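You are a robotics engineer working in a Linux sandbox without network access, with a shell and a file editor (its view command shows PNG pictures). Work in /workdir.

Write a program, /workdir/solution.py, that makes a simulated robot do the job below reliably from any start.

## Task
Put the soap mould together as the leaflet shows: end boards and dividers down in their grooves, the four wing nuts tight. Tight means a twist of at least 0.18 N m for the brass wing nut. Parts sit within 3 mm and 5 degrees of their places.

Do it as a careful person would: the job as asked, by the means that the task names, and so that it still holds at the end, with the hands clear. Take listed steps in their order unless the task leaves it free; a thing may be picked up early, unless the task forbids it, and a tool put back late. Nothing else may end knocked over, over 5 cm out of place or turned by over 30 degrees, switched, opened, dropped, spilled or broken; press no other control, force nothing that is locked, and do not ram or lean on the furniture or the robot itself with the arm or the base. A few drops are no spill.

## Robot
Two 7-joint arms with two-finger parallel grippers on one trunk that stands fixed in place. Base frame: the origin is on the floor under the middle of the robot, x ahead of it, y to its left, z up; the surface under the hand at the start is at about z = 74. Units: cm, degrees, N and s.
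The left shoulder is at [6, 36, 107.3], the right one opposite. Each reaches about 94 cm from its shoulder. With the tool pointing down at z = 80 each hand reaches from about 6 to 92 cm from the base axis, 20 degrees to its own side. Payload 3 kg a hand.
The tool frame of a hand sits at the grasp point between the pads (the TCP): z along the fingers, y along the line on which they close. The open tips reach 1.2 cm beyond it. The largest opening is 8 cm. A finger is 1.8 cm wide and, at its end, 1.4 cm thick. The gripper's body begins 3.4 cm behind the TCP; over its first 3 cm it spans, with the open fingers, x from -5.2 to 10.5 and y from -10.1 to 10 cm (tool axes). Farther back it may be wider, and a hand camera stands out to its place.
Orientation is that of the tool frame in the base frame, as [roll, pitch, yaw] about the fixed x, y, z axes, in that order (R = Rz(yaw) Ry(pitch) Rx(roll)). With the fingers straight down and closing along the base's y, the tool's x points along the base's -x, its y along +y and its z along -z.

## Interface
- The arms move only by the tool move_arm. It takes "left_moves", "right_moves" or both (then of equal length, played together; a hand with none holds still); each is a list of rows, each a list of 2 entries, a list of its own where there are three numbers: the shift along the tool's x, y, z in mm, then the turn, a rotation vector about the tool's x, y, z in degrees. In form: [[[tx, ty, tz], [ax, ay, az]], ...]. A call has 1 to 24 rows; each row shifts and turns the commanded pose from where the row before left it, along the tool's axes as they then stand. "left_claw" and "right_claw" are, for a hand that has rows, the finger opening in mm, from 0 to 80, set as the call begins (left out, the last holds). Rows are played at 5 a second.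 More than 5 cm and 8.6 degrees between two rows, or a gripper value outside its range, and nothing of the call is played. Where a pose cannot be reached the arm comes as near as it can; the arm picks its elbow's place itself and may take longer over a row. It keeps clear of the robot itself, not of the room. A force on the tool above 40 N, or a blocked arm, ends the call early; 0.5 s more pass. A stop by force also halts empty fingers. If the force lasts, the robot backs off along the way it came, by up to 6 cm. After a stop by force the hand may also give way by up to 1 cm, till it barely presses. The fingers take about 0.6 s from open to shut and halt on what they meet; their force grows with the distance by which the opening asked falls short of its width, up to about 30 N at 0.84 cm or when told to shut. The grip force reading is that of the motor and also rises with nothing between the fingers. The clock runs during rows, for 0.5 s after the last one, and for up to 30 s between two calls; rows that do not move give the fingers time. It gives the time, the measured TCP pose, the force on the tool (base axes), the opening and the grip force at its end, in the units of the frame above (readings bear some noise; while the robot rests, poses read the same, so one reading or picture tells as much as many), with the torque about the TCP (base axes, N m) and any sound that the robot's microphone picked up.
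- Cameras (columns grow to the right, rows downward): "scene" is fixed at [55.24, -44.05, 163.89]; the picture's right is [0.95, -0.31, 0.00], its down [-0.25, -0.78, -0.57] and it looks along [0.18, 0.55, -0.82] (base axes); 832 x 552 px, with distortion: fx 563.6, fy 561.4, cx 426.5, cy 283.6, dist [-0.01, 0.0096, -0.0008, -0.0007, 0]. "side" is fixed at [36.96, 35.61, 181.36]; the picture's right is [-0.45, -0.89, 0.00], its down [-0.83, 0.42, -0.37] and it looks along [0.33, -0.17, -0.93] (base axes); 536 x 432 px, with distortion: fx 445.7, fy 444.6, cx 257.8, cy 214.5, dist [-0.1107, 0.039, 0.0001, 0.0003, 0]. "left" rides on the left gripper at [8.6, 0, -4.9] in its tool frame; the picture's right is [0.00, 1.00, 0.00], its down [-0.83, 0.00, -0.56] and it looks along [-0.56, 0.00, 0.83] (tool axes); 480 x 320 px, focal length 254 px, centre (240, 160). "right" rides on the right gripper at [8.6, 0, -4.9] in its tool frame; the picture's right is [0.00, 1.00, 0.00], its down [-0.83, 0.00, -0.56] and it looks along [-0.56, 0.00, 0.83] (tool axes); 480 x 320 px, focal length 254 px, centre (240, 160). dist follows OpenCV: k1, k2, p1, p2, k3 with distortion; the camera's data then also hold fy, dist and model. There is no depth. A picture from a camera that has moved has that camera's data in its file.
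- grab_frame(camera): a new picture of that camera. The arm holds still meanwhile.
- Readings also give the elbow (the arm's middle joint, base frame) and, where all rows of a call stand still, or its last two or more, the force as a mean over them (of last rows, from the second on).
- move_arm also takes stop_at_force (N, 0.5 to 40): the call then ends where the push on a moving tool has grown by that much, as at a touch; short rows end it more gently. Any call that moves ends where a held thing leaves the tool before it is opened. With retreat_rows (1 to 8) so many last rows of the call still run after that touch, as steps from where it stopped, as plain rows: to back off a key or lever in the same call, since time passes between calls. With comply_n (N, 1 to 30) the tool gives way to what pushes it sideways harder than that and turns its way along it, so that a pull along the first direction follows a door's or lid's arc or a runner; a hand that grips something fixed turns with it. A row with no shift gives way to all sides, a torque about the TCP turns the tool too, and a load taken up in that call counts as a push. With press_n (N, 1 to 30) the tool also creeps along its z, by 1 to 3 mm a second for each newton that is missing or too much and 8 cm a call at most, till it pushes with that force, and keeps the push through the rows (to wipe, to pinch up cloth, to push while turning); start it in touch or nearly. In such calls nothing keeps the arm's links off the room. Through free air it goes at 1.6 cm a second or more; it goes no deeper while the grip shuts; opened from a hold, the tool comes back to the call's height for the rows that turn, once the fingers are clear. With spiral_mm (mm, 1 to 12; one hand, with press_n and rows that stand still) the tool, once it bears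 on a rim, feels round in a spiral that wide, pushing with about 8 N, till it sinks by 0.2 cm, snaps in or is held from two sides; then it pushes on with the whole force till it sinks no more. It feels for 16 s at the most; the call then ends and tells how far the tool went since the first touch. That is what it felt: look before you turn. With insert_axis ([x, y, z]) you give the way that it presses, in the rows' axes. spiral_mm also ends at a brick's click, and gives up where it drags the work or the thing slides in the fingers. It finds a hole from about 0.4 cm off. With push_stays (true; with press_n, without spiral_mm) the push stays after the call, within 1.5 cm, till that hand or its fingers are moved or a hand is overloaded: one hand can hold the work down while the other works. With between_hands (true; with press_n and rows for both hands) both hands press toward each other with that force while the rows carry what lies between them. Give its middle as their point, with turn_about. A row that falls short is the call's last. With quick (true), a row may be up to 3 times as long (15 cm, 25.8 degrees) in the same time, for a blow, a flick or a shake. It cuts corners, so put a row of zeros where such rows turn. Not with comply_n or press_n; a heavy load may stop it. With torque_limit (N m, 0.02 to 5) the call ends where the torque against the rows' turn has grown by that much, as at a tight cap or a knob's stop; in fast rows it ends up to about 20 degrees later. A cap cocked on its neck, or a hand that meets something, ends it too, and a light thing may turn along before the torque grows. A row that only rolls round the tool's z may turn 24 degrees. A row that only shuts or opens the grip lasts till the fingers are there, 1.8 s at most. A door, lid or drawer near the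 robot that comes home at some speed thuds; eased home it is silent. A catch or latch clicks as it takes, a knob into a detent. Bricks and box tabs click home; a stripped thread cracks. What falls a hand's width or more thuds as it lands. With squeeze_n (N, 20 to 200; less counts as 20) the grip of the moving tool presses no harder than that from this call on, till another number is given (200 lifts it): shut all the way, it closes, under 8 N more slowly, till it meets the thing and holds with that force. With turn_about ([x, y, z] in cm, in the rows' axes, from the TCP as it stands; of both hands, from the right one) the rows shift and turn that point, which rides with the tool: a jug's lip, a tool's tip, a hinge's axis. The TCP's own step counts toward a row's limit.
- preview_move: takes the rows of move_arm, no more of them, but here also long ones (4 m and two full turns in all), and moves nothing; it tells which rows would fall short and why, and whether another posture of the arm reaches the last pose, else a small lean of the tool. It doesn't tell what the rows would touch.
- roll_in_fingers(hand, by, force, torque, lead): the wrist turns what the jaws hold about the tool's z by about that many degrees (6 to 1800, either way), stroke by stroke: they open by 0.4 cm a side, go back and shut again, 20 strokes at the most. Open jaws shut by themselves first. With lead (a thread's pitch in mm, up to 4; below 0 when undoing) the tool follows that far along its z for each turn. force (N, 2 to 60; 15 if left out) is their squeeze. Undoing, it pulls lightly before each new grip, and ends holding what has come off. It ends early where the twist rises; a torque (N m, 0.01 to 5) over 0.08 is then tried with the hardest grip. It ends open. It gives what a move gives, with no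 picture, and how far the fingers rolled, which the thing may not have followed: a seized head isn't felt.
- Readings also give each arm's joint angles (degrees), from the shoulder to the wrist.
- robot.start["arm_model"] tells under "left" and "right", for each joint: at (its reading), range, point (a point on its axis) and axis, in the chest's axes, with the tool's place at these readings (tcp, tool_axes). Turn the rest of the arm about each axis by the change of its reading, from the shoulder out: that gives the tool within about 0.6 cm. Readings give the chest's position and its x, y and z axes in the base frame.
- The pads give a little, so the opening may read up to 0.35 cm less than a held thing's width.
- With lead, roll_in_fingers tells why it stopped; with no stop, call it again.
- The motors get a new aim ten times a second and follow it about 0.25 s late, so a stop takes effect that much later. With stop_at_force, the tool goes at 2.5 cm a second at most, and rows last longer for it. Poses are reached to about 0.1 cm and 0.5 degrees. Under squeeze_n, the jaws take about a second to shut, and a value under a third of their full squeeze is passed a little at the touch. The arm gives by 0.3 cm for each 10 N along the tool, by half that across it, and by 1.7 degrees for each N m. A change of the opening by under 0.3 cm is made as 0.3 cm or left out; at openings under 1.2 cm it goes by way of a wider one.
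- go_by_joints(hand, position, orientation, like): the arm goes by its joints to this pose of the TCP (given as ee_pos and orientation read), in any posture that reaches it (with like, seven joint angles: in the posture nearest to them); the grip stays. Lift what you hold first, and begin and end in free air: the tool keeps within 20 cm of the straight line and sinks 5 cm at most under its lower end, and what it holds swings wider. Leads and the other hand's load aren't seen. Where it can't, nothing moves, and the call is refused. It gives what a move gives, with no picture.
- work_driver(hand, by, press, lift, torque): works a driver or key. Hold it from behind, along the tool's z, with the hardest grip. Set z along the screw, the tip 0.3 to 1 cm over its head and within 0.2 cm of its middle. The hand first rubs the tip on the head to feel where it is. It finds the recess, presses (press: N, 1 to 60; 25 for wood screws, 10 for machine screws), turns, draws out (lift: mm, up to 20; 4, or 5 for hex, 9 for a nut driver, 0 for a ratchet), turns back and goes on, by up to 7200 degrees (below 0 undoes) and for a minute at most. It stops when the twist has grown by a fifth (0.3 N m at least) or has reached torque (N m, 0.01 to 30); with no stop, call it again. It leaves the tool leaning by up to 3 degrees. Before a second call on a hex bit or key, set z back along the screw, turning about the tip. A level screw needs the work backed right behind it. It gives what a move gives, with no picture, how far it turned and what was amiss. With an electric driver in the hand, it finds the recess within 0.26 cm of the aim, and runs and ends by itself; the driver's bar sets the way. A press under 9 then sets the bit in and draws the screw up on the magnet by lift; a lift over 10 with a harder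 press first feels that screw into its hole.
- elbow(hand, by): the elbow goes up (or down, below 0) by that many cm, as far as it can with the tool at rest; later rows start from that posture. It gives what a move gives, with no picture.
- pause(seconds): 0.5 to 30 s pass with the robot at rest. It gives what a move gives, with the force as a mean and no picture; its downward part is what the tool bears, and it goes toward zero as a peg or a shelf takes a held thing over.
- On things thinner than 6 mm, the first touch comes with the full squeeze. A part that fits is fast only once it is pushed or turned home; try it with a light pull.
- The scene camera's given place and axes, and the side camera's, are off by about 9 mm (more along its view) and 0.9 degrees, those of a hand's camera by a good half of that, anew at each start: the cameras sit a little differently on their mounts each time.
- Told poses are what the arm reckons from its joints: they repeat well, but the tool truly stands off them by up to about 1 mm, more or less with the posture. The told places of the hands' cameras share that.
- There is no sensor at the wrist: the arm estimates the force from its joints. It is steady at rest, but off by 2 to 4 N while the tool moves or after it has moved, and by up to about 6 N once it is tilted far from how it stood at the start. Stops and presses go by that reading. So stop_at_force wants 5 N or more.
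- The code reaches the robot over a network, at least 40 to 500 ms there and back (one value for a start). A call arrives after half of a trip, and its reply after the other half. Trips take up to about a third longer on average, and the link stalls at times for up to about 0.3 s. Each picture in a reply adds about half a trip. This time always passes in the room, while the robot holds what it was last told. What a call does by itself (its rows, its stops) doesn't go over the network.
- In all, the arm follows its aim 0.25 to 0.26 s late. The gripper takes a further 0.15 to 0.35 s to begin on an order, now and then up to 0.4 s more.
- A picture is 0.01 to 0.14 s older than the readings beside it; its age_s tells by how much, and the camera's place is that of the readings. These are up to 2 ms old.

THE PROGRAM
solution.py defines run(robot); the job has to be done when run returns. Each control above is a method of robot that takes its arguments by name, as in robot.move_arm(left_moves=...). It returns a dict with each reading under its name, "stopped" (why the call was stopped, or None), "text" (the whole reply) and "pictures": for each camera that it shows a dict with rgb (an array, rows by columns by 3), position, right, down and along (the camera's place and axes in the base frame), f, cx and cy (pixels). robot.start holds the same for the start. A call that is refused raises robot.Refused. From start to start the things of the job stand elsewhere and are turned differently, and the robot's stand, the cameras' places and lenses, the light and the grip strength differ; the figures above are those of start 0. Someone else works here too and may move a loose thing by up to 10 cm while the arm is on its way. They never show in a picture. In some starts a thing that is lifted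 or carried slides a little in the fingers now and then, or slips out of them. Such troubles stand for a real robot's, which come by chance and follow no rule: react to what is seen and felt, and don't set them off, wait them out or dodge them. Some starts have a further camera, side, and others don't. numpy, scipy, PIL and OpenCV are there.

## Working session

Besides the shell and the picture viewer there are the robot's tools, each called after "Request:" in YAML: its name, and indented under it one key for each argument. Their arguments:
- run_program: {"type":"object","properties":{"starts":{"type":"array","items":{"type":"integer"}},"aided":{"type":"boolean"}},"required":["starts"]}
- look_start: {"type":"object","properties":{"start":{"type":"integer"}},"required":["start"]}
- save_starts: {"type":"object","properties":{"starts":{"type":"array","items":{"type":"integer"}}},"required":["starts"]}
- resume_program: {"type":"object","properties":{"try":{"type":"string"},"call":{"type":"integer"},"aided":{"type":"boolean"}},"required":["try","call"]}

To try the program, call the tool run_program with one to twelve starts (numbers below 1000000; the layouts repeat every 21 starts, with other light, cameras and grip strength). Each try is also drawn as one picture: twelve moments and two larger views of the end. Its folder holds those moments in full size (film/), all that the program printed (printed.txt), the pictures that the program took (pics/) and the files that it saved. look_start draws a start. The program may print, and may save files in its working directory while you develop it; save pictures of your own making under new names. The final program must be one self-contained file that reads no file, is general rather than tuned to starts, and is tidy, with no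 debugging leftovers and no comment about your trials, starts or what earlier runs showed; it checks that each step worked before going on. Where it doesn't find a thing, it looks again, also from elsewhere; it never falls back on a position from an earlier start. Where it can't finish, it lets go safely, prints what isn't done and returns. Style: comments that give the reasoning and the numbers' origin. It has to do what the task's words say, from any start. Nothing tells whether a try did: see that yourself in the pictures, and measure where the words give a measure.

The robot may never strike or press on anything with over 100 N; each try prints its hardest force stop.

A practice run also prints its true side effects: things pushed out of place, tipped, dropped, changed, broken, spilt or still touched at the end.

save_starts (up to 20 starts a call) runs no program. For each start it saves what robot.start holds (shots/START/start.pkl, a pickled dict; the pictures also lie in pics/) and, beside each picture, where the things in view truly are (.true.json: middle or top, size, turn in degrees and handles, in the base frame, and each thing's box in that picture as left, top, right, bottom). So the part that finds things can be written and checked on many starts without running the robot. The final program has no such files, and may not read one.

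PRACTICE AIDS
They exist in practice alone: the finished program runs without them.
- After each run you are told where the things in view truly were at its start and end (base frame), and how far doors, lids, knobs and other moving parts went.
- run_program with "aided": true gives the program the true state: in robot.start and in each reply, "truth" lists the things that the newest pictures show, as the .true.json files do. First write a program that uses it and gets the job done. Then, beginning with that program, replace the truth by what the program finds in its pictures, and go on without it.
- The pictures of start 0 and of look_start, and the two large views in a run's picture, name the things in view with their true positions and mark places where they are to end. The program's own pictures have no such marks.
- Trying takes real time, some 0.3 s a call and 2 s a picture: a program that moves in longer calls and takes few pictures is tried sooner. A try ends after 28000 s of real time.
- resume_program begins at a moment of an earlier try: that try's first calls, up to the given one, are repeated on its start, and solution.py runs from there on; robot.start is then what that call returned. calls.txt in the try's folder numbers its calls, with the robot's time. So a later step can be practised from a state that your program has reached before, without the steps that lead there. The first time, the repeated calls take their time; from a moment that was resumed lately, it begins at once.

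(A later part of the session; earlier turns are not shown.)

```bash
cd /workdir; cat src/f_bench.py src/e_find.py
```

```text
# ---------------------------------------------------------------- what stands where
# The share of met edges is 0.8 or more for a part that is there, and mostly under 0.5 for a wrong guess.
FOUND = 0.62
HALF_TURN = Pose.flat(0, 0, 0, 180)
PARTS = {BASE: 1, BLOCK: 1, SIDE: 2, END: 2, DIVIDER: 4, NUT: 4}
STUDS = np.array([[x, y, STUD_HEIGHT] for x in (-STUD_X, STUD_X) for y in (-STUD_Y, STUD_Y)])


def standing(x, y, yaw):
    return Pose.flat(x, y, TABLE, yaw)


def side_seat(k):
    """In the base's frame; the grooves face inward."""
    return Pose.flat(0, (-STUD_Y, STUD_Y)[k], BASE_SIZE[2], 180 * k)


def board_seat(k):
    return Pose([GROOVE_X[k], 0, BASE_SIZE[2]])


def nut_seats(k):
    """A nut may point any way on its stud, and be up to 7 mm short of the rim."""
    return [Pose.flat(*STUDS[k, :2], RIM - TABLE + 0.2, yaw) for yaw in range(0, 180, 15)]


def slot(k):
    return Pose([SLOT_X[k], 0, SLOT_FLOOR])


def circle_points(radius):
    return np.insert(circle(0, 0, radius), 2, 0, axis=1)


class Bench:
    """The table and the things on it."""

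    def __init__(self):
        self.coarse, self.fine = Grid(0.5), Grid(0.2)
        self.things = []
        self.front = self.right = self.left = self.backdrop = None

    def all(self, shape):
        return [thing for thing in self.things if thing.shape is shape]

    def loose(self, shape):
        return [thing for thing in self.all(shape) if thing.seat is None]

    def seated(self, shape):
        return {thing.seat: thing for thing in self.all(shape) if thing.seat is not None}

    def missing(self, shape):
        return PARTS[shape] - len(self.all(shape))

    def at(self, pose):
        return any(np.linalg.norm(thing.pose.p - pose.p) < 1.5 for thing in self.things)

    @property
    def base(self):
        return next(iter(self.all(BASE)), None)

    @property
    def block(self):
        return next(iter(self.all(BLOCK)), None)

    @property
    def state(self):
        """The base's x, y and yaw."""
        return np.append(self.base.pose.p[:2], self.base.pose.yaw)

    def scene(self, holder=None):
        return [t for t in self.things if t.holder in (None, holder)]

    def mould(self):
        """The base and what has been put on it."""
        return [self.base] + [t for t in self.things if t.seat is not None]

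    def rack(self):
        """The block and the boards that are still in it."""
        return self.all(BLOCK) + [t for t in self.things if t.racked]

    def inside(self, xy):
        """How far a place lies inside the table's edges."""
        x, y = xy[..., 0], xy[..., 1]
        return np.minimum.reduce([x - self.front, y - self.right, self.left - y])

    def find_table(self, views):
        """Its edges, where the grey top gives way to the orange floor, and the things along its back."""
        grid = self.fine
        filled = evidence(views, 'filled', TABLE, grid)
        xs, ys = grid.xy[:, 0, 0], grid.xy[0, :, 1]
        bare_rows = np.median(filled[:, np.abs(ys - 5) < 45], axis=1) < -0.5
        self.front = xs[bare_rows.argmax()]
        strip = filled[(xs > self.front + 3) & (xs < self.front + 18)]
        bare_columns = ndimage.binary_opening(np.percentile(strip, 30, axis=0) < -0.8, np.ones(10))
        self.right, self.left = ys[bare_columns][[0, -1]]
        # The leaflet leans back by 30 degrees from its white lower edge; the job's parts end at about x = 90.
        white = ndimage.binary_opening(evidence(views, 'board top', TABLE, grid) > 0, np.ones((3, 30)))
        behind = np.maximum.accumulate(white & (grid.xy[..., 0] > 88), axis=0)
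        behind = ndimage.binary_dilation(behind, np.ones((5, 15))) | (grid.xy[..., 0] > 106)
        self.backdrop = TABLE + np.minimum(behind * 1.5 + behind.cumsum(0) * grid.cell / np.tan(np.radians(30)), 28)

    def places(self, views, material, z, shape, place, yaws, count):
        """Where a shape may be, going by where its material shows at height z."""
        grid = self.coarse if shape.high[0] > 10 else self.fine
        seen = evidence(views, material, z, grid, self.scene())
        # A side may stand out over the table's edge by a little.
        seen = np.where(self.inside(grid.xy) > (-3.0 if shape is SIDE else 0.0), seen, np.float32(0))
        found = candidates(shape.corners, place, seen, grid, 1.0 if shape is NUT else 1.5, yaws, count)
        return [pose for score, pose in found if score > 0.25]

    def add(self, shape, poses, views, freedom=STANDING, reaches=SEARCHING, others=()):
        """Takes the guess that fits the views best as a new thing, if any fits and one is missing."""
        if not self.missing(shape):
            return None
        things = [Thing(shape, pose) for pose in poses]
        shares = [fit([thing], views, self.scene() + list(others), freedom, reaches) for thing in things]
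        best = things[np.argmax(shares)]
        print('  add', shape.name, best.middle, np.round(shares, 2))
        if max(shares) < FOUND or any(np.linalg.norm(t.middle - best.middle) < 1.5 for t in self.things):
            return None
        self.things.append(best)
        return best

    def locate_mould(self, views, mould):
        """Moves the base, and what was on it when last seen, to where the views show it, the same way round."""
        base = mould[0]
        last = base.pose

        def guesses():
            yield from [last] if last else []
            for z in (TABLE + 1, RIM - 2):
                yield from self.places(views, 'filled', z, BASE, standing, np.arange(0, 180, 2), 3)
        parts = [(thing.shape, last.inverse() @ thing.pose) for thing in mould[1:]]
        # A side may have got on to its studs unnoticed.
        builds = [parts] + [parts + [(SIDE, side_seat(k))] for k in (0, 1) if last and len(parts) < 2]
        for pose in guesses():
            if last and abs(wrap(pose.yaw - last.yaw)) > 90:
                pose = pose @ HALF_TURN
            groups = [[Thing(BASE, pose)] + [Thing(shape, pose @ place) for shape, place in build] for build in builds]
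            shares = [fit(group, views, self.things, reaches=SEARCHING) for group in groups]
            print('  base', pose.p, np.round(shares, 2))
            if max(shares) > FOUND:
                base.pose = last or Pose()
                return place_together(mould, groups[np.argmax(shares)][0].pose)
        raise Failed('the base was not found')

    def follow_mould(self, views, holder):
        """Finds the mould again while a hand holds a part."""
        known, mould = self.things, self.mould()
        self.things = [thing for thing in known if thing.holder == holder]
        try:
            self.locate_mould(views, mould)
        finally:
            self.things = known

    def find_block(self, views, last):
        """The light tops of its boards give it away; with few of them left, its own outline does."""
        def boards(pose):
            return [Thing(shape, pose @ slot(k)) for k, shape in enumerate(BOARDS)]

        def guesses():
            yield from [last] if last else []
            seen = evidence(views, 'board top', TABLE + SLOT_FLOOR + END_SIZE[2], self.fine, self.scene())
            seen[self.inside(self.fine.xy) <= 0] = 0
            solids = [board.solids()[0] for board in boards(Pose())]
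            yield from (pose for _, pose in candidates(solids, standing, seen, self.fine, 1.5, np.arange(0, 180, 3), 3))
            yield from self.places(views, 'filled', TABLE + 1.5, BLOCK, standing, np.arange(0, 180, 2), 5)
        for pose in guesses():
            if block := self.add(BLOCK, [pose], views, others=boards(pose)):
                every = boards(block.pose)
                for board in every:
                    others = [b for b in every if b is not board and not self.at(b.pose)]
                    if found := self.add(board.shape, [board.pose], views, IN_SLOT, SEARCHING[1:], others):
                        found.racked = True
                return

    def find_seated(self, views, shape, seats, others=()):
        """Parts of this shape in their seats, given in the base's frame by their numbers."""
        for k, poses in seats.items():
            thing = self.add(shape, [self.base.pose @ pose for pose in poses], views, SEATED, SEARCHING[2:], others)
            if thing and self.sits(thing, k):
                thing.seat = k

    def sits(self, thing, k, within=0.28):
        """Whether a part is down in that seat; the task allows 3 mm. A nut need only be on its stud."""
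        place = self.base.pose.inverse() @ thing.pose
        if thing.shape is NUT:
            return np.linalg.norm(place.p[:2] - STUDS[k, :2]) < 0.4 and place.lean < 8
        seat = side_seat(k) if thing.shape is SIDE else board_seat(k)
        return np.linalg.norm(place.p - seat.p) < within and place.lean < 2.5

    def find_all(self, views):
        """Works out afresh where every part is, whatever has happened to it."""
        mould, last_block = self.mould() if self.base else [Thing(BASE, None)], self.block and self.block.pose
        known, self.things = self.things, []
        if self.front is None:
            self.find_table(views)
        try:
            self.locate_mould(views, mould)
        except Failed:
            self.things = known
            raise
        self.things, pose = mould[:1], mould[0].pose
        rim = np.linspace([-11, -0.3, SIDE_SIZE[2]], [11, -0.3, SIDE_SIZE[2]], 12)
        seats = {k: [side_seat(k)] for k in (0, 1) if coverage(views, 'beech top', (pose @ side_seat(k))(rim)) > 0.5}
        self.find_seated(views, SIDE, seats, [thing for thing in mould[1:] if thing.shape is not SIDE])
        if len(self.mould()) == 3:
            for shape in (DIVIDER, END):
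                self.find_seated(views, shape, {k: [board_seat(k)] for k in range(6) if BOARDS[k] is shape})
            brass = [coverage(views, 'brass', pose(stud + circle_points(0.6))) for stud in STUDS]
            print('  brass', brass)
            self.find_seated(views, NUT, {k: nut_seats(k) for k in range(4) if brass[k] > 0.2})
        self.find_block(views, last_block)
        if self.missing(SIDE):
            for pose in self.places(views, 'beech top', TABLE + SIDE_SIZE[2], SIDE, standing, np.arange(0, 180, 1.5), 4):
                self.add(SIDE, [pose, pose @ HALF_TURN], views)
        self.find_nuts(views)

    def find_fallen(self, views, shape):
        """A board that lies or leans anyhow, on the table or on the other things."""
        def known_ground(points):
            return (self.inside(points) > 0) & (self.backdrop[tuple(np.moveaxis(self.fine.cells(points), -1, 0))] < TABLE + 0.1)
        grid = self.coarse
        points = np.stack([grid.points(TABLE + 0.2 + grid.cell * k) for k in range(-1, 32)], 2)
        votes = unexplained(views, shape, self.scene(), points, known_ground)
        votes[~known_ground(points) | (points[..., 2] < TABLE)] = -2
        poses = plate_poses(shape, votes, points[0, 0, 0], grid.cell)
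        return poses and self.add(shape, poses, views, ANYHOW)

    def find_nuts(self, views, expected=()):
        def guesses():
            yield from expected
            yield from self.places(views, 'brass', TABLE + 0.6, NUT, lying_nut, np.arange(0, 360, 12), 8)
            yield from self.places(views, 'brass', TABLE + 1.0, NUT, standing, np.arange(0, 180, 12), 8)
        for pose in guesses() if self.missing(NUT) else ():
            x, y, _ = Thing(NUT, pose).middle
            self.add(NUT, [lying_nut(x, y, pose.yaw, rest) for rest in NUT_RESTS] + [standing(x, y, pose.yaw)], views)
            if not self.missing(NUT):
                break


# ---------------------------------------------------------------- finding the parts
def evidence(views, material, z, grid, hidden_by=()):
    """From -1 to 1 for each cell: do the views show that material there, at height z?"""
    points, channel = grid.points(z), MATERIALS.index(material)
    total = 0
    for view in views:
        image = np.ascontiguousarray(view.materials[..., [channel, -1]])
        for thing in hidden_by:
            for corners in thing.shape.corners:
                pixels = view.project(thing.seen_from(view)(corners))
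                cv2.fillConvexPoly(image, cv2.convexHull(np.round(pixels).astype(np.int32)), (0, 0))
        total = total + view.sample(image, points)
    return np.float32((2 * total[..., 0] - total[..., 1]) / (total[..., 1] + 0.1))


def coverage(views, material, points):
    """The share of these points at which the views show that material."""
    total = sum(view.sample(view.materials[..., [MATERIALS.index(material), -1]], points[None]).sum((0, 1))
                for view in views)
    return total[0] / (total[1] + 0.1)


def candidates(solids, place, seen, grid, band, yaws, count):
    """The best places on a map for the outline of some solids, as (score, pose); scores go up to 1.

    The material should fill the outline and be missing from a band around it.
    """
    corners = np.concatenate(solids)
    radius = int((np.linalg.norm(place(0, 0, 0)(corners)[:, :2], axis=1).max() + band) / grid.cell) + 2
    best, best_yaw = np.full(grid.shape, -np.inf), np.zeros(grid.shape)
    for yaw in yaws:
        fine = np.zeros((4 * (2 * radius + 1),) * 2, np.uint8)
        for solid in solids:
            cells = 4 * (place(0, 0, yaw)(solid)[:, 1::-1] / grid.cell + radius + 0.5) - 0.5
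            cv2.fillConvexPoly(fine, cv2.convexHull(np.round(cells).astype(np.int32)), 1)
        away = cv2.distanceTransform(1 - fine, cv2.DIST_L2, 3) * grid.cell / 4
        around = np.float32((away > 0.25 * band) & (away < band))
        kernel = cv2.resize(np.float32(0.6 * fine / fine.sum() - 0.4 * around / around.sum()),
                            (2 * radius + 1,) * 2, interpolation=cv2.INTER_AREA) * 16
        score = cv2.filter2D(seen, -1, kernel, borderType=cv2.BORDER_CONSTANT)
        best_yaw[score > best] = yaw
        best = np.maximum(best, score)
    found = []
    for _ in range(count):
        index = np.unravel_index(best.argmax(), grid.shape)
        pose = place(*grid.xy[index], best_yaw[index])
        found.append((best[index], pose))
        # The next place has to lie clear of this one.
        local = pose.inverse()(grid.points(pose(corners)[:, 2].mean()))
        best[np.linalg.norm(local - np.clip(local, corners.min(0), corners.max(0)), axis=-1) < band] = -np.inf
    return found


def resembles(colours, shape):
    """How well colours go with a board at all, and whether they are too light for anything but a divider."""
    red, green, blue = np.moveaxis(colours, -1, 0)
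    light, yellow = colours.mean(-1), (green - blue) / (red + 0.1)
    if shape is END:
        return np.array([ramp(yellow, 0.14, 0.19) * ramp(yellow, 0.42, 0.36) * ramp(light, 0.25, 0.35)] * 2)
    grey = ramp((red - blue) / (red + blue + 0.01), 0.22, 0.16) * ramp(light, 0.25, 0.4)
    return np.array([grey, grey * ramp(light, 1.25, 1.45)])


def unexplained(views, shape, scene, points, known_ground):
    """For each of a 3D array of places, the views that show a board's colour there where the
    scene has none, less twice those that show another colour."""
    total, flat = 0, points.reshape(len(points), -1, 3)
    for view in views:
        camera = view.pose
        rays = view.rays(np.stack(np.meshgrid(*map(np.arange, view.size)), -1)[::2, ::2]) @ camera.R.T
        depth, look = cast(camera.p, rays.reshape(-1, 3), [(thing.shape, thing.pose) for thing in scene])
        depth, look = depth.reshape(rays.shape[:2]), np.nan_to_num(look[:, :3], nan=1.9).reshape(rays.shape)
        seen = resembles(cv2.GaussianBlur(view.colours, (0, 0), 0.8)[::2, ::2], shape)
        new = (seen * (1 - resembles(look, shape))).max(0) * known_ground(camera.p + rays * depth[..., None])
        image = np.dstack([(new - 2 * (1 - seen[0])) * view.clear[::2, ::2], depth]).astype(np.float32)
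        votes, met = np.moveaxis(cv2.remap(image, np.float32(view.project(flat) / 2), None, cv2.INTER_LINEAR), -1, 0)
        ahead = (flat - camera.p) @ camera.R[:, 2]
        total = total + votes * (ahead > 3) * (ahead < met + 0.3)
    return total.reshape(points.shape[:-1])


def plate_poses(shape, votes, corner, cell, count=8):
    """The poses at which a board gathers most votes, by letting random guesses breed."""
    rng, middle = np.random.default_rng(0), (shape.low + shape.high) / 2
    points = patch(shape.low * [0, 1, 1] - [0, 0.6, 0.6], [0, shape.high[1] * 2 + 1.2, 0], [0, 0, shape.high[2] + 1.2], 0.9)
    inner = np.any([(points @ planes[:, :3].T + planes[:, 3] < 0).all(1) for planes in shape.planes], 0)
    around = np.clip(votes, 0, None)

    def score(p, R):
        index = np.moveaxis((p[:, None] + (points - middle) @ R.transpose(0, 2, 1) - corner) / cell, -1, 0)
        return (ndimage.map_coordinates(votes, index[..., inner], order=1, cval=-4).mean(1)
                - 0.3 * ndimage.map_coordinates(around, index[..., ~inner], order=1).mean(1))
    weight = around.ravel() ** 3 + 1e-9
    p = corner + cell * np.transpose(np.unravel_index(rng.choice(votes.size, 20000, p=weight / weight.sum()), votes.shape))
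    R = Rotation.random(len(p), random_state=0).as_matrix()
    best = np.argsort(-score(p, R))[:150]
    p, R = p[best], R[best]
    for size in np.geomspace(1.0, 0.1, 24):
        steps = size * rng.normal(size=(len(p), 30, 6)) * (np.arange(30) > 0)[:, None]
        p = (p[:, None] + 0.7 * steps[..., :3]).reshape(-1, 3)
        R = turn(14 * steps[..., 3:].reshape(-1, 3)) @ np.repeat(R, 30, 0)
        scores = score(p, R).reshape(-1, 30)
        best = scores.argmax(1) + 30 * np.arange(len(scores))
        p, R = p[best], R[best]
    poses, taken = [], []
    for k in np.argsort(-scores.max(1)):
        pose = Pose(p[k] - R[k] @ middle, R[k])
        outline = pose(np.concatenate(shape.corners))
        if len(poses) < count and scores[k].max() > 0.15 and all(cdist(outline, other).min(1).max() > 1.2 for other in taken):
            poses.append(pose)
            taken.append(outline)
    return poses


def edge_offsets(view, thing, scene, reach):
    """Where the picture shows the model's edges, within `reach` cm of where they are expected.

    Returns the edge points that should show, their offsets in pixels (nan if none
    was found) and how each offset grows as its point shifts in the base frame.
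    """
    camera, pose = view.pose, thing.seen_from(view)
    points = pose(thing.shape.points)
    pixels, depth = view.project(points), camera.inverse()(points)[:, 2]
    along = view.project(points + 0.01 * thing.shape.tangents @ pose.R.T) - pixels
    column, row = np.clip(np.round(pixels).astype(int), 0, view.size - 1).T
    index = np.flatnonzero((depth > 3) & (pixels > 3).all(1) & (pixels < view.size - 4).all(1)
                           & view.clear[row, column] & (np.linalg.norm(along, axis=1) * depth > 0.002 * view.f))
    pixels, depth, along = pixels[index], depth[index], unit(along[index])
    across = along[:, ::-1] * [-1, 1]

    # An edge counts if nothing hides it and the models promise a clean step in colour across it.
    beside = view.rays(pixels + np.array([-1.5, -0.2, 0.2, 1.5])[:, None, None] * across) @ camera.R.T
    met, looks = cast(camera.p, beside.reshape(-1, 3), [(t.shape, t.seen_from(view)) for t in scene])
    met, looks = met.reshape(4, -1)[1:3] - depth, looks.reshape(4, -1, 4)
    step, wide = looks[2] - looks[1], looks[3] - looks[0]
    size, cue = np.linalg.norm(step[:, :3], axis=1), unit(step[:, :3])
    # Brass is dull or dazzling by turns; its cue is the yellow beyond that of the background.
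    brass = np.abs(step[:, 3]) > 0.5
    red, green, blue, _ = np.where(step[:, 3:] > 0, looks[1], looks[2]).T
    cue[brass] = (step[:, 3:] * np.c_[(blue - green) / red, np.ones_like(red), -np.ones_like(red)])[brass]
    size[brass] = 0.25
    # The hand's shadow changes the looks of what it holds, so there any step will do.
    shaded = bool(thing.holder) and thing.shape is not NUT
    useful = ((met.max(0) > -0.15) & (met.min(0) > -0.6) & (met.min(0) < 0.6)
              & (brass | (size > (0.15 if shaded else 0.6))) & (np.linalg.norm(step - wide, axis=1) < 0.5 * size))
    index, pixels, depth, along, across, size, cue = (
        a[useful] for a in (index, pixels, depth, along, across, size, cue))
    if not len(index):
        return index, np.zeros(0), np.zeros((0, 3))

    span = np.clip(reach * view.f / depth, 2.5, 30)
    shifts = np.arange(-int(2 * span.max()) - 6, int(2 * span.max()) + 7) / 2
    line = pixels[:, None] + shifts[:, None] * across[:, None]
    profile = sum(cv2.remap(view.colours, np.float32(line + k * along[:, None]), None, cv2.INTER_CUBIC,
                            borderMode=cv2.BORDER_REPLICATE) for k in (-1, 0, 1)) / 3
    slope = 2 * ndimage.gaussian_filter1d(profile, 1.8, axis=1, order=1)
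    slope = np.linalg.norm(slope, axis=2) if shaded else np.einsum('nkc,nc->nk', slope, cue)
    # Blur spreads a step over 3 to 5 pixels; a slope of a third of that still counts.
    is_peak = (slope == ndimage.maximum_filter1d(slope, 3, axis=1)) & (slope > (0.025 if shaded else 0.08 * size[:, None]))
    merit = is_peak * slope * np.clip(1 - (shifts / span[:, None]) ** 2, 0, 1)
    rows, peak = np.arange(len(index)), np.clip(merit.argmax(1), 1, len(shifts) - 2)
    offsets = shifts[peak] + vertex(*(slope[rows, peak + k] for k in (-1, 0, 1))) / 2
    offsets[merit.max(1) <= 0] = np.nan
    sight = view.rays(pixels)[:, :2]
    growth = np.c_[across, -(across * sight).sum(1)] * (view.f / depth)[:, None]
    return index, offsets, growth @ camera.R.T


# How far a thing may be off in x, y, z and about these axes, in the frame that its pose is given in.
STANDING = (1.0, 1.0, 0.05, 0.0, 0.0, 6.0)
SEATED = (0.2, 0.2, 0.3, 0.5, 0.5, 3.0)
ANYHOW = (1.0, 1.0, 1.0, 15.0, 15.0, 15.0)
IN_SLOT = (0.5, 0.5, 0.05, 0.5, 0.5, 2.0)
SEARCHING, TRACKING = (1.5, 0.8, 0.4, 0.2), (0.5, 0.25, 0.15)


def fit(things, views, scene, freedom=STANDING, reaches=TRACKING):
    """Moves the things, as one, till their edges meet those in the views.

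    Returns the share of the expected edge points that are then met.
    """
    first = things[0]
    scene = [t for t in scene if t not in things] + things
    scale = np.r_[freedom[:3], np.radians(freedom[3:])]
    moved, share = np.zeros(6), 0.0
    for reach in reaches:
        # A held thing pivots between the pads.
        pivot = np.zeros(3) if first.holder else first.middle
        rows, offsets = [], []
        for view, thing in itertools.product(views, things):
            index, offset, growth = edge_offsets(view, thing, scene, reach)
            growth = growth @ view.tool.R if first.holder else growth
            rows.append(np.c_[growth, np.cross(thing.pose(thing.shape.points[index]) - pivot, growth)])
            offsets.append(offset)
        rows, offsets = np.concatenate(rows), np.concatenate(offsets)
        found = np.isfinite(offsets)
        if found.sum() < 8:
            return 0.0
        J, offsets, step = rows[found] * scale, offsets[found], np.zeros(6)
        for tolerance in np.geomspace(max(1.0, np.median(np.abs(offsets)) * 2), 0.7, 6):
            weight = 1 / (1 + ((offsets - J @ step) / tolerance) ** 2)
            step = np.linalg.solve(J.T @ (weight[:, None] * J) + np.eye(6), J.T @ (weight * offsets) - moved)
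        moved += step
        R = turn(np.degrees((step * scale)[3:]))
        for thing in things:
            thing.pose = Pose(pivot + (step * scale)[:3] - R @ pivot, R) @ thing.pose
        # An edge is met within a pixel and a half, or within a mm where that is more.
        slack = np.maximum(1.5, 0.1 * np.linalg.norm(rows[found, :3], axis=1))
        share = (np.abs(offsets - J @ step) < slack).sum() / max(len(found), 20)
    return share
```

```bash
cd /workdir; cat src/d_shapes.py src/g_plan.py; cat dev/x7.py dev/x2.py dev/t_fall.py
```

```text
# ---------------------------------------------------------------- models of the parts
# A look is [red, green, blue, is brass], of a top face and of a flank: medians over
# white-balanced pictures, with the table at 1. Steel mirrors too much to have one.
TABLE_LOOK = np.array([1.0, 1.0, 1.0, 0.0])
BEECH = ([1.65, 1.26, 0.86, 0], [0.83, 0.59, 0.36, 0])
WALNUT = ([0.65, 0.44, 0.34, 0], [0.28, 0.18, 0.13, 0])
WHITE = ([1.95, 1.84, 1.77, 0], [0.81, 0.75, 0.71, 0])
HOLE = ([0.26, 0.15, 0.05, 0],) * 2
BRASS = ([0.94, 0.63, 0.19, 1],) * 2
STEEL = ([np.nan] * 4,) * 2


def rectangle(x0, x1, y0, y1):
    return np.array([[x0, y0], [x1, y0], [x1, y1], [x0, y1]])


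def circle(x, y, radius, corners=12):
    angle = np.arange(corners) * 2 * np.pi / corners
    return np.c_[x + radius * np.cos(angle), y + radius * np.sin(angle)]


def patch(corner, first, second, spacing):
    """Points over a parallelogram."""
    u, v = (np.linspace(0, 1, int(np.linalg.norm(side) / spacing) + 2) for side in (first, second))
    return (np.array(corner) + u[:, None, None] * first + v[:, None] * second).reshape(-1, 3)


def prism(outline, low, high, axis=2, upper=None):
    """The two rings of corners of an outline that is drawn out along an axis."""
    upper = outline if upper is None else upper
    return np.array([np.insert(np.array(ring, float), axis, level, 1) for ring, level in ((outline, low), (upper, high))])


def box(size):
    return prism(rectangle(-size[0] / 2, size[0] / 2, -size[1] / 2, size[1] / 2), 0, size[2])


class Shape:
    """Convex solids with their looks, and points along the edges that a picture may show."""

    def __init__(self, name, solids, outlines, spacing=0.3):
        self.name = name
        self.corners = [rings.reshape(-1, 3) for rings, _ in solids]
        self.planes = [np.unique(ConvexHull(c).equations.round(6), axis=0) for c in self.corners]
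        self.looks = [np.array(look, float) for _, look in solids]
        every = np.concatenate(self.corners)
        self.low, self.high = every.min(0), every.max(0)
        points, tangents = [], []
        for lower, upper in outlines:
            starts = np.concatenate([lower, upper, lower])
            ends = np.concatenate([np.roll(lower, 1, 0), np.roll(upper, 1, 0), upper])
            for a, b in zip(starts, ends):
                length = np.linalg.norm(b - a)
                # Long edges get fewer points a cm, so that the short ones count too.
                count = int(np.ceil(np.sqrt(length * 0.5) / spacing)) if length > 0.1 else 0
                points += [a + (b - a) * (k + 1) / (count + 1) for k in range(count)]
                tangents += [(b - a) / length] * count
        self.points, self.tangents = np.array(points), np.array(tangents)


def base_shape():
    studs = [(prism(circle(x, y, STUD_RADIUS, 8), 0, STUD_HEIGHT), STEEL)
             for x in (-STUD_X, STUD_X) for y in (-STUD_Y, STUD_Y)]
    # It stands on 2 mm feet, and its bevelled edges show 1 mm inside its faces.
    slab = box(BASE_SIZE)
    slab[:, :, 2] = [[0.3], [BASE_SIZE[2] - 0.1]]
    return Shape('base', [(slab, WALNUT)] + studs, [slab], 0.15)


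def side_shape():
    """Grooves on its +y face."""
    length, width, height = SIDE_SIZE
    face, back = width / 2, width / 2 - GROOVE_DEPTH
    walls = [x + s * w / 2 for x, w in zip(GROOVE_X, GROOVE_WIDTH) for s in (-1, 1)]
    lands = np.reshape([-length / 2] + walls + [length / 2], (-1, 2))
    outline = [(length / 2, -face), (-length / 2, -face)]
    for x0, x1 in lands:
        outline += [(x0, back), (x0, face), (x1, face), (x1, back)]
    del outline[2], outline[-1]
    solids = [rectangle(-length / 2, length / 2, -face, back)] + [rectangle(*x, back - 0.01, face) for x in lands]
    holes = [prism(circle(x, 0, HOLE_RADIUS), height - 0.01, height + 0.002) for x in (-STUD_X, STUD_X)]
    return Shape('side', [(prism(s, 0, height), BEECH) for s in solids] + [(hole, HOLE) for hole in holes],
                 [prism(outline, 0, height)] + holes)


def divider_shape():
    thickness, width, height = DIVIDER_SIZE
    half, tab, top = width / 2, TAB_WIDTH / 2, height + TAB_HEIGHT
    outline = [(-half, 0), (half, 0), (half, height), (tab, height), (tab, top), (-tab, top), (-tab, height), (-half, height)]
    slabs = [prism(o, -thickness / 2, thickness / 2, 0)
             for o in (rectangle(-half, half, 0, height), rectangle(-tab, tab, height - 0.01, top), outline)]
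    return Shape('divider', [(slab, WHITE) for slab in slabs[:2]], slabs[2:], 0.15)


def nut_shape():
    wing = np.array([(0.7, 0.25), (1.4, 0.65), (1.9, 1.4), (1.75, 1.9), (1.4, 2.05), (1.0, 1.9), (0.62, 1.0)])
    solids = [prism(circle(0, 0, 0.8, 16), 0, 1.0, upper=circle(0, 0, 0.63, 16))]
    solids += [prism(wing * [side, 1], -0.17, 0.17, 1) for side in (1, -1)]
    return Shape('wing nut', [(solid, BRASS) for solid in solids], solids, 0.2)


BASE, SIDE, DIVIDER, NUT = base_shape(), side_shape(), divider_shape(), nut_shape()
END = Shape('end board', [(box(END_SIZE), BEECH)], [box(END_SIZE)], 0.15)
BLOCK = Shape('slotted block', [(box(BLOCK_SIZE), WALNUT)], [box(BLOCK_SIZE)], 0.15)
BOARDS = (END, DIVIDER, DIVIDER, DIVIDER, DIVIDER, END)


def lying_nut(x, y, yaw, rest=NUT_RESTS[0]):
    """A nut on its side; x, y is under its middle."""
    lean, roll, height = rest
    R = turn([0, 0, yaw]) @ turn([lean, 0, 0]) @ turn([0, 0, roll])
    return Pose(np.array([x, y, TABLE + height]) - R @ [0, 0, 1.05], R)


class Thing:
    """A part and where it is: in the base frame, or in the tool frame of the hand that holds it."""

    def __init__(self, shape, pose):
        self.shape, self.pose = shape, pose
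        self.holder = None  # the name of the hand that holds it
        self.seat = None  # the number of its place in the mould, once it is there
        self.racked = False  # whether it stands in a slot of the block

    def seen_from(self, view):
        return view.tool @ self.pose if self.holder else self.pose

    def solids(self):
        return [self.pose(corners) for corners in self.shape.corners]

    @property
    def middle(self):
        return self.pose((self.shape.low + self.shape.high) / 2)


def place_together(things, pose):
    """Gives the first thing this pose; the others keep their places on it."""
    change = pose @ things[0].pose.inverse()
    for thing in things:
        thing.pose = change @ thing.pose


def cast(origin, rays, placed):
    """How far each ray gets among the (shape, pose) pairs, and the look of what it meets."""
    depth = np.where(rays[:, 2] < -1e-3, (TABLE - origin[2]) / np.minimum(rays[:, 2], -1e-3), 1e3)
    look = np.tile(TABLE_LOOK, (len(rays), 1))
    for shape, pose in placed:
        start, local = pose.inverse()(origin), rays @ pose.R + 1e-9
        slabs = (np.array([shape.low, shape.high])[:, None] - start) / local
        near = np.flatnonzero(slabs.min(0).max(1) < slabs.max(0).min(1))
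        for planes, looks in zip(shape.planes, shape.looks) if len(near) else ():
            slope = local[near] @ planes[:, :3].T
            at = -(planes[:, :3] @ start + planes[:, 3]) / slope
            entries = np.where(slope < 0, at, -np.inf)
            entry = entries.max(1)
            hit = (entry > 0) & (entry < np.where(slope > 0, at, np.inf).min(1)) & (entry < depth[near])
            flank = planes[entries[hit].argmax(1), :3] @ pose.R[2] < 0.7
            depth[near[hit]], look[near[hit]] = entry[hit], looks[flank.astype(int)]
    return depth, look


# ---------------------------------------------------------------- room for the hand
def body_points():
    """The hand behind its fingers, in the tool frame, 3 mm larger than it measures in pictures."""
    angle = np.arange(0, 2 * np.pi, 0.3)
    wrist = [np.c_[5.5 * np.cos(angle), 5.5 * np.sin(angle), 0 * angle - back] for back in (11, 15, 20, 25)]
    outline = [(-2.0, -3.1, 10.6), (2.0, -3.1, 10.6), (3.4, -4.8, 10.6), (9.9, -4.8, 4.6), (11.2, -6.7, 4.6),
               (-2.0, -3.1, 10.6), (-3.4, -4.8, 10.6), (-2.8, -4.4, 2.1), (-5.4, -4.4, 2.1), (-5.5, -8.0, 2.1)]
    faces = [patch([x0, -min(y0, y1), z0], [x1 - x0, 0, z1 - z0], [0, 2 * min(y0, y1), 0], 0.9)
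             for k, ((x0, z0, y0), (x1, z1, y1)) in enumerate(zip(outline, outline[1:])) if k != 4]
    return np.concatenate(wrist + faces)


BODY = body_points()


def hand_points(opening):
    outline = [(0.0, 1.25), (1.4, 1.25), (1.55, -0.6), (3.4, -3.4)]
    faces = [patch([-0.9, side * (opening / 2 + y0), z0], [0, side * (y1 - y0), z1 - z0], [1.8, 0, 0], 0.5)
             for side in (1, -1) for (y0, z0), (y1, z1) in zip(outline, outline[1:])]
    return np.concatenate(faces + [BODY])


class Relief:
    """How high things stand over each cell of the table; they count 3 mm wider than they are."""

    def __init__(self, bench, without=()):
        self.grid = bench.fine
        heights = np.float32(bench.backdrop)
        solids = [solid for thing in bench.scene() if thing not in without for solid in thing.solids()]
        for solid in sorted(solids, key=lambda solid: solid[:, 2].max()):
            cv2.fillConvexPoly(heights, cv2.convexHull(self.grid.cells(solid)[:, ::-1].copy()), solid[:, 2].max())
        self.heights = cv2.dilate(heights, cv2.getStructuringElement(cv2.MORPH_ELLIPSE, (3, 3)))
        # The points on the forearm lie up to 4 cm apart.
        self.wide = cv2.dilate(heights, cv2.getStructuringElement(cv2.MORPH_ELLIPSE, (19, 19)))
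        self.room = ndimage.distance_transform_edt(self.heights < TABLE + 0.1) * self.grid.cell

    def at(self, values, points):
        return values[tuple(np.moveaxis(self.grid.cells(points), -1, 0))]

    def admits(self, poses, opening):
        """Whether the hand can come straight down to each pose."""
        points = hand_points(opening)
        placed = np.array([pose(points) for pose in poses])
        return (placed[..., 2] > self.at(self.heights, placed) - 0.02).all(1)

    def admits_arm(self, points):
        return (points[..., 2] > self.at(self.wide, points)).all(1)


# ---------------------------------------------------------------- a route for the base
def on_base(states, local):
    """Where a point of the base lies when the base has this x, y and yaw."""
    x, y, yaw = np.moveaxis(np.asarray(states), -1, 0)
    c, s = np.cos(np.radians(yaw)), np.sin(np.radians(yaw))
    return np.stack([x + c * local[0] - s * local[1], y + s * local[0] + c * local[1]], -1)


def base_distance(states, xy):
    """How far a place lies from the base in each of these states."""
    local = on_base(states * [0, 0, -1], np.moveaxis(xy[..., :2] - states[..., :2], -1, 0))
    return np.linalg.norm(np.maximum(np.abs(local) - np.array(BASE_SIZE[:2]) / 2, 0), axis=-1)


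def spare_reach(states, task):
    """By how much the hands, with their fingers straight down, reach all their points."""
    return Kinematics.UPRIGHT_REACH - np.maximum.reduce([arm.kinematics.radius(on_base(states, p)) for arm, p in task])


class BaseRoute:
    """Slides the base, in thought, to where the hands reach their work on it.

    A state is the base's x, y and yaw. A task lists pairs of an arm and a point of the base for it to reach.
    """

    TURN = 4.0

    def __init__(self, bench, arms):
        self.bench, self.arms = bench, arms
        self.here = bench.state
        self.nuts = [nut.middle for nut in bench.loose(NUT)]
        self.relief = Relief(bench, bench.mould() + bench.loose(NUT))

    @staticmethod
    def nearest(states, distance):
        """The least that a function of places gives along the base's rim."""
        half = np.array(BASE_SIZE[:2]) / 2
        rim = [half * [t, s] for s in (-1, 1) for t in np.linspace(-1, 1, 25)]
        rim += [half * [s, t] for s in (-1, 1) for t in np.linspace(-1, 1, 11)]
        return reduce(np.minimum, (distance(on_base(states, point)) for point in rim))

    def gaps(self, states):
        """From the base's rim to the nearest big thing, to the table's edge and to the nearest nut."""
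        nuts = [base_distance(states, nut) - NUT_SPAN / 2 for nut in self.nuts]
        return (self.nearest(states, lambda xy: self.relief.at(self.relief.room, xy)),
                self.nearest(states, self.bench.inside), reduce(np.minimum, nuts, np.full(states.shape[:-1], 20.0)))

    def spare_room(self, states, points):
        """How far the base stays from these points of a hand and its arm, with 2 cm in hand."""
        free = np.ones(self.bench.fine.shape, bool)
        free[tuple(self.bench.fine.cells(points[points[:, 2] < SKYLINE + 0.5]).T)] = False
        room = ndimage.distance_transform_edt(free) * self.bench.fine.cell
        return self.nearest(states, lambda xy: self.relief.at(room, xy)) - 2.0

    @staticmethod
    def price(room, edge, nuts):
        """What a cm of the way costs: more through a narrow gap, or where a nut has to be put aside first."""
        return 1 + 8 * ramp(room, 2.5, 0.5) + 2 * ramp(nuts, 1.5, 0.3) + 100 * ramp(np.minimum(room, edge), 0.5, -0.5)

    def steered(self, wishes):
        """The cheapest route with a side as a firm handle, as (arm, grip, states).

        A wish is a weight and a function that gives, for states, the cm to spare.
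        """
        grips = [Grip(side_seat(k) @ grip.pose, grip.width, 0.4) for k in self.bench.seated(SIDE) for grip in top_grips(SIDE)[:2]]
        steps = np.arange(-34, 13), np.arange(-38, 39), np.arange(-120, 121, self.TURN)
        offsets = np.stack(np.meshgrid(*steps, indexing='ij'), -1)
        states, away = self.here + offsets, np.abs(offsets / [1, 1, self.TURN]).max(-1)
        room, edge, nuts = self.gaps(states)
        price = self.price(room, edge, nuts)
        # Reach to spare and room around the mould are worth a longer way.
        lack = sum(weight * np.maximum(1.0 - spare, 0) + 6 * np.maximum(3.0 - spare, 0)
                   for weight, spare in ((weight, wish(states)) for weight, wish in wishes))
        lack += 6 * np.maximum(4 - room, 0) + 8 * np.maximum(3 - edge, 0) + np.maximum(6 - nuts, 0) + 5 * price
        # From a tight spot the first steps may have to be tight too.
        free = (np.minimum(room, edge) > 0.5) | (away <= 4)
        routes = []
        for arm, grip in itertools.product(self.arms, grips):
            hand = on_base(states, grip.pose.p)
            usable = free & arm.kinematics.reaches_upright(hand, states[..., 2] + grip.pose.tool_yaw)
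            if usable[away == 0]:
                cost, before = self.costs(usable, price, (away == 0)[usable].argmax())
                total = cost + lack[usable]
                nodes = [total.argmin()]
                while before[nodes[-1]] >= 0:
                    nodes.append(before[nodes[-1]])
                # The steps of the grid are smoothed out.
                path = ndimage.uniform_filter1d(np.pad(states[usable][nodes[::-1]], [(1, 1), (0, 0)], 'edge'), 3, axis=0)
                routes.append((total.min(), arm, grip, path))
        return min(routes, key=lambda route: route[0])[1:] if routes else None

    def costs(self, usable, price, start):
        """The cost of getting to each usable state, and the state before it."""
        number = np.where(usable, usable.cumsum().reshape(usable.shape) - 1, -1)
        links = []
        for step in itertools.product((-1, 0, 1), repeat=3):
            others = ndimage.shift(number, step, order=0, cval=-1)
            both = usable & (others >= 0)
            # A turn counts as the way of a point 10 cm from the middle.
            length = np.linalg.norm(np.multiply(step, [1, 1, 10 * np.radians(self.TURN)]))
            links.append((number[both], others[both], length * price[both]))
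        rows, columns, lengths = map(np.concatenate, zip(*links))
        return dijkstra(sparse.csr_matrix((lengths, (rows, columns))), indices=start, return_predecessors=True)

    def trailing(self, handle, shift):
        """The states that the base goes through when one point of it is dragged along a line.

        It turns like a trailer; its feet rub at about 13.5 cm from its middle.
        """
        path, step = [self.here], shift / 8
        for _ in range(8):
            lever = on_base(path[-1], handle) - path[-1][:2]
            angle = (lever[0] * step[1] - lever[1] * step[0]) / (13.5 ** 2 + lever @ lever)
            path.append(path[-1] + [*(step + angle * lever[::-1] * [1, -1]), np.degrees(angle)])

    def dragged(self, task):
        """Pulls of 6 cm by a stud, as (stud, states), those first that bring the task nearest."""
        pulls = [(stud, self.trailing(stud, shift)) for stud in STUDS for shift in circle(0, 0, 6.0)]
        paths = np.array([path for _, path in pulls])
        gain = spare_reach(paths[:, -1], task) - spare_reach(self.here, task)
        # A far stud wants a leaning hand.
        lean = [max(0, -max(spare_reach(self.here, [(arm, stud)]) for arm in self.arms)) for stud, _ in pulls]
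        merit = gain - 0.3 * self.price(*self.gaps(paths[:, 1:])).mean(1) - 0.2 * np.array(lean)
        return [pulls[k] for k in np.argsort(-merit) if gain[k] > 0.5 and merit[k] > -6]
def run(robot):
    job=begin(robot); rng=np.random.default_rng(int(abs(robot.start['left_ee_pos'][0])*1000))
    try:
        job.survey(); job.mount_sides(); job.bring_base_near(END); b=job.bench
        boards=b.loose(END)+b.loose(DIVIDER); rng.shuffle(boards); ks={END:[0,5],DIVIDER:[1,2,3,4]}
        for n,board in enumerate(boards[:4]):
            k=ks[board.shape].pop(rng.integers(len(ks[board.shape])))
            plan=job.choose(board,top_grips(board.shape),[b.base.pose@board_seat(k)@w for w in (Pose(),HALF_TURN)],job.arms[::-1])
            if not plan: continue
            arm,grip,goal=plan; job.take(arm,board,grip)
            if n==0:
                seat=b.base.pose.inverse()@goal; job.insert(arm,k,seat,5.2,lambda v:job.between_grooves(arm,v,k)@Pose(R=seat.R)); continue
            top=arm.aim.at_height(arm.clear_height()); end=(goal@grip.pose).at_height(top.p[2]+.5)
            path=line(arm.aim,top,2.5); nl=len(path); path+=line(top,end,twist=arm.twist_to(end))
            cut=[rng.integers(2,nl+1),rng.integers(nl,len(path)-2),len(path)-rng.integers(0,3)][3-n]
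            arm.play(path[:cut]); at=arm.pose.p; arm.play(path[cut:cut+3]+[(path[cut:cut+3] or path)[-1]]*2,claw=1.6)
            print('! drop',board.shape.name,cut,nl,len(path),at)
            arm.load=arm.hold=board.holder=None; b.things.remove(board); arm.move(arm.aim.raised(8))
        job.survey(); checkpoint(job)
    except Exception: print(traceback.format_exc()[-500:])
def run(robot):
    job=begin(robot)
    try: job.finish()
    except Exception: print(traceback.format_exc()[-500:])
from lib import *
ims=[]
for f in sys.argv[1:]:
    views,b=load(f'/workdir/runs/{f}.pkl'); _p=print
    print=lambda *a:None
    b.find_all(views); print=_p; print(f,[(t.shape.name[0],t.seat) for t in b.things if t.shape in(END,DIVIDER)])
    for shape in (DIVIDER,END):
        while b.missing(shape):
            t0=time.time(); t=b.find_fallen(views,shape); print('  t',round(time.time()-t0,1), t and (t.middle,t.pose.R[:,0],t.pose.R[:,2]))
            if not t: break
            row=[]; p=t.middle
            for v in sorted(views,key=lambda v:np.linalg.norm(v.pose.p-p)):
                u=v.project(p); d=v.pose.inverse()(p)[2]
                if d>5 and (u>30).all() and (u<v.size-30).all():
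                    r=int(3*7*v.f/d); im=cv2.resize(v.rgb,None,fx=3,fy=3,interpolation=cv2.INTER_CUBIC)
                    for q in v.project(t.pose(t.shape.points)): cv2.circle(im,tuple(np.round(q*3+1).astype(int)),2,(0,255,0),-1)
                    row.append(cv2.resize(cv2.getRectSubPix(im,(2*r,2*r),tuple(map(float,3*u))),(150,150),interpolation=cv2.INTER_AREA))
            row+=[np.zeros((150,150,3),np.uint8)]*5; ims.append(np.hstack(row[:5]))
if ims: Image.fromarray(np.vstack(ims)).save('/tmp/s.png')
```

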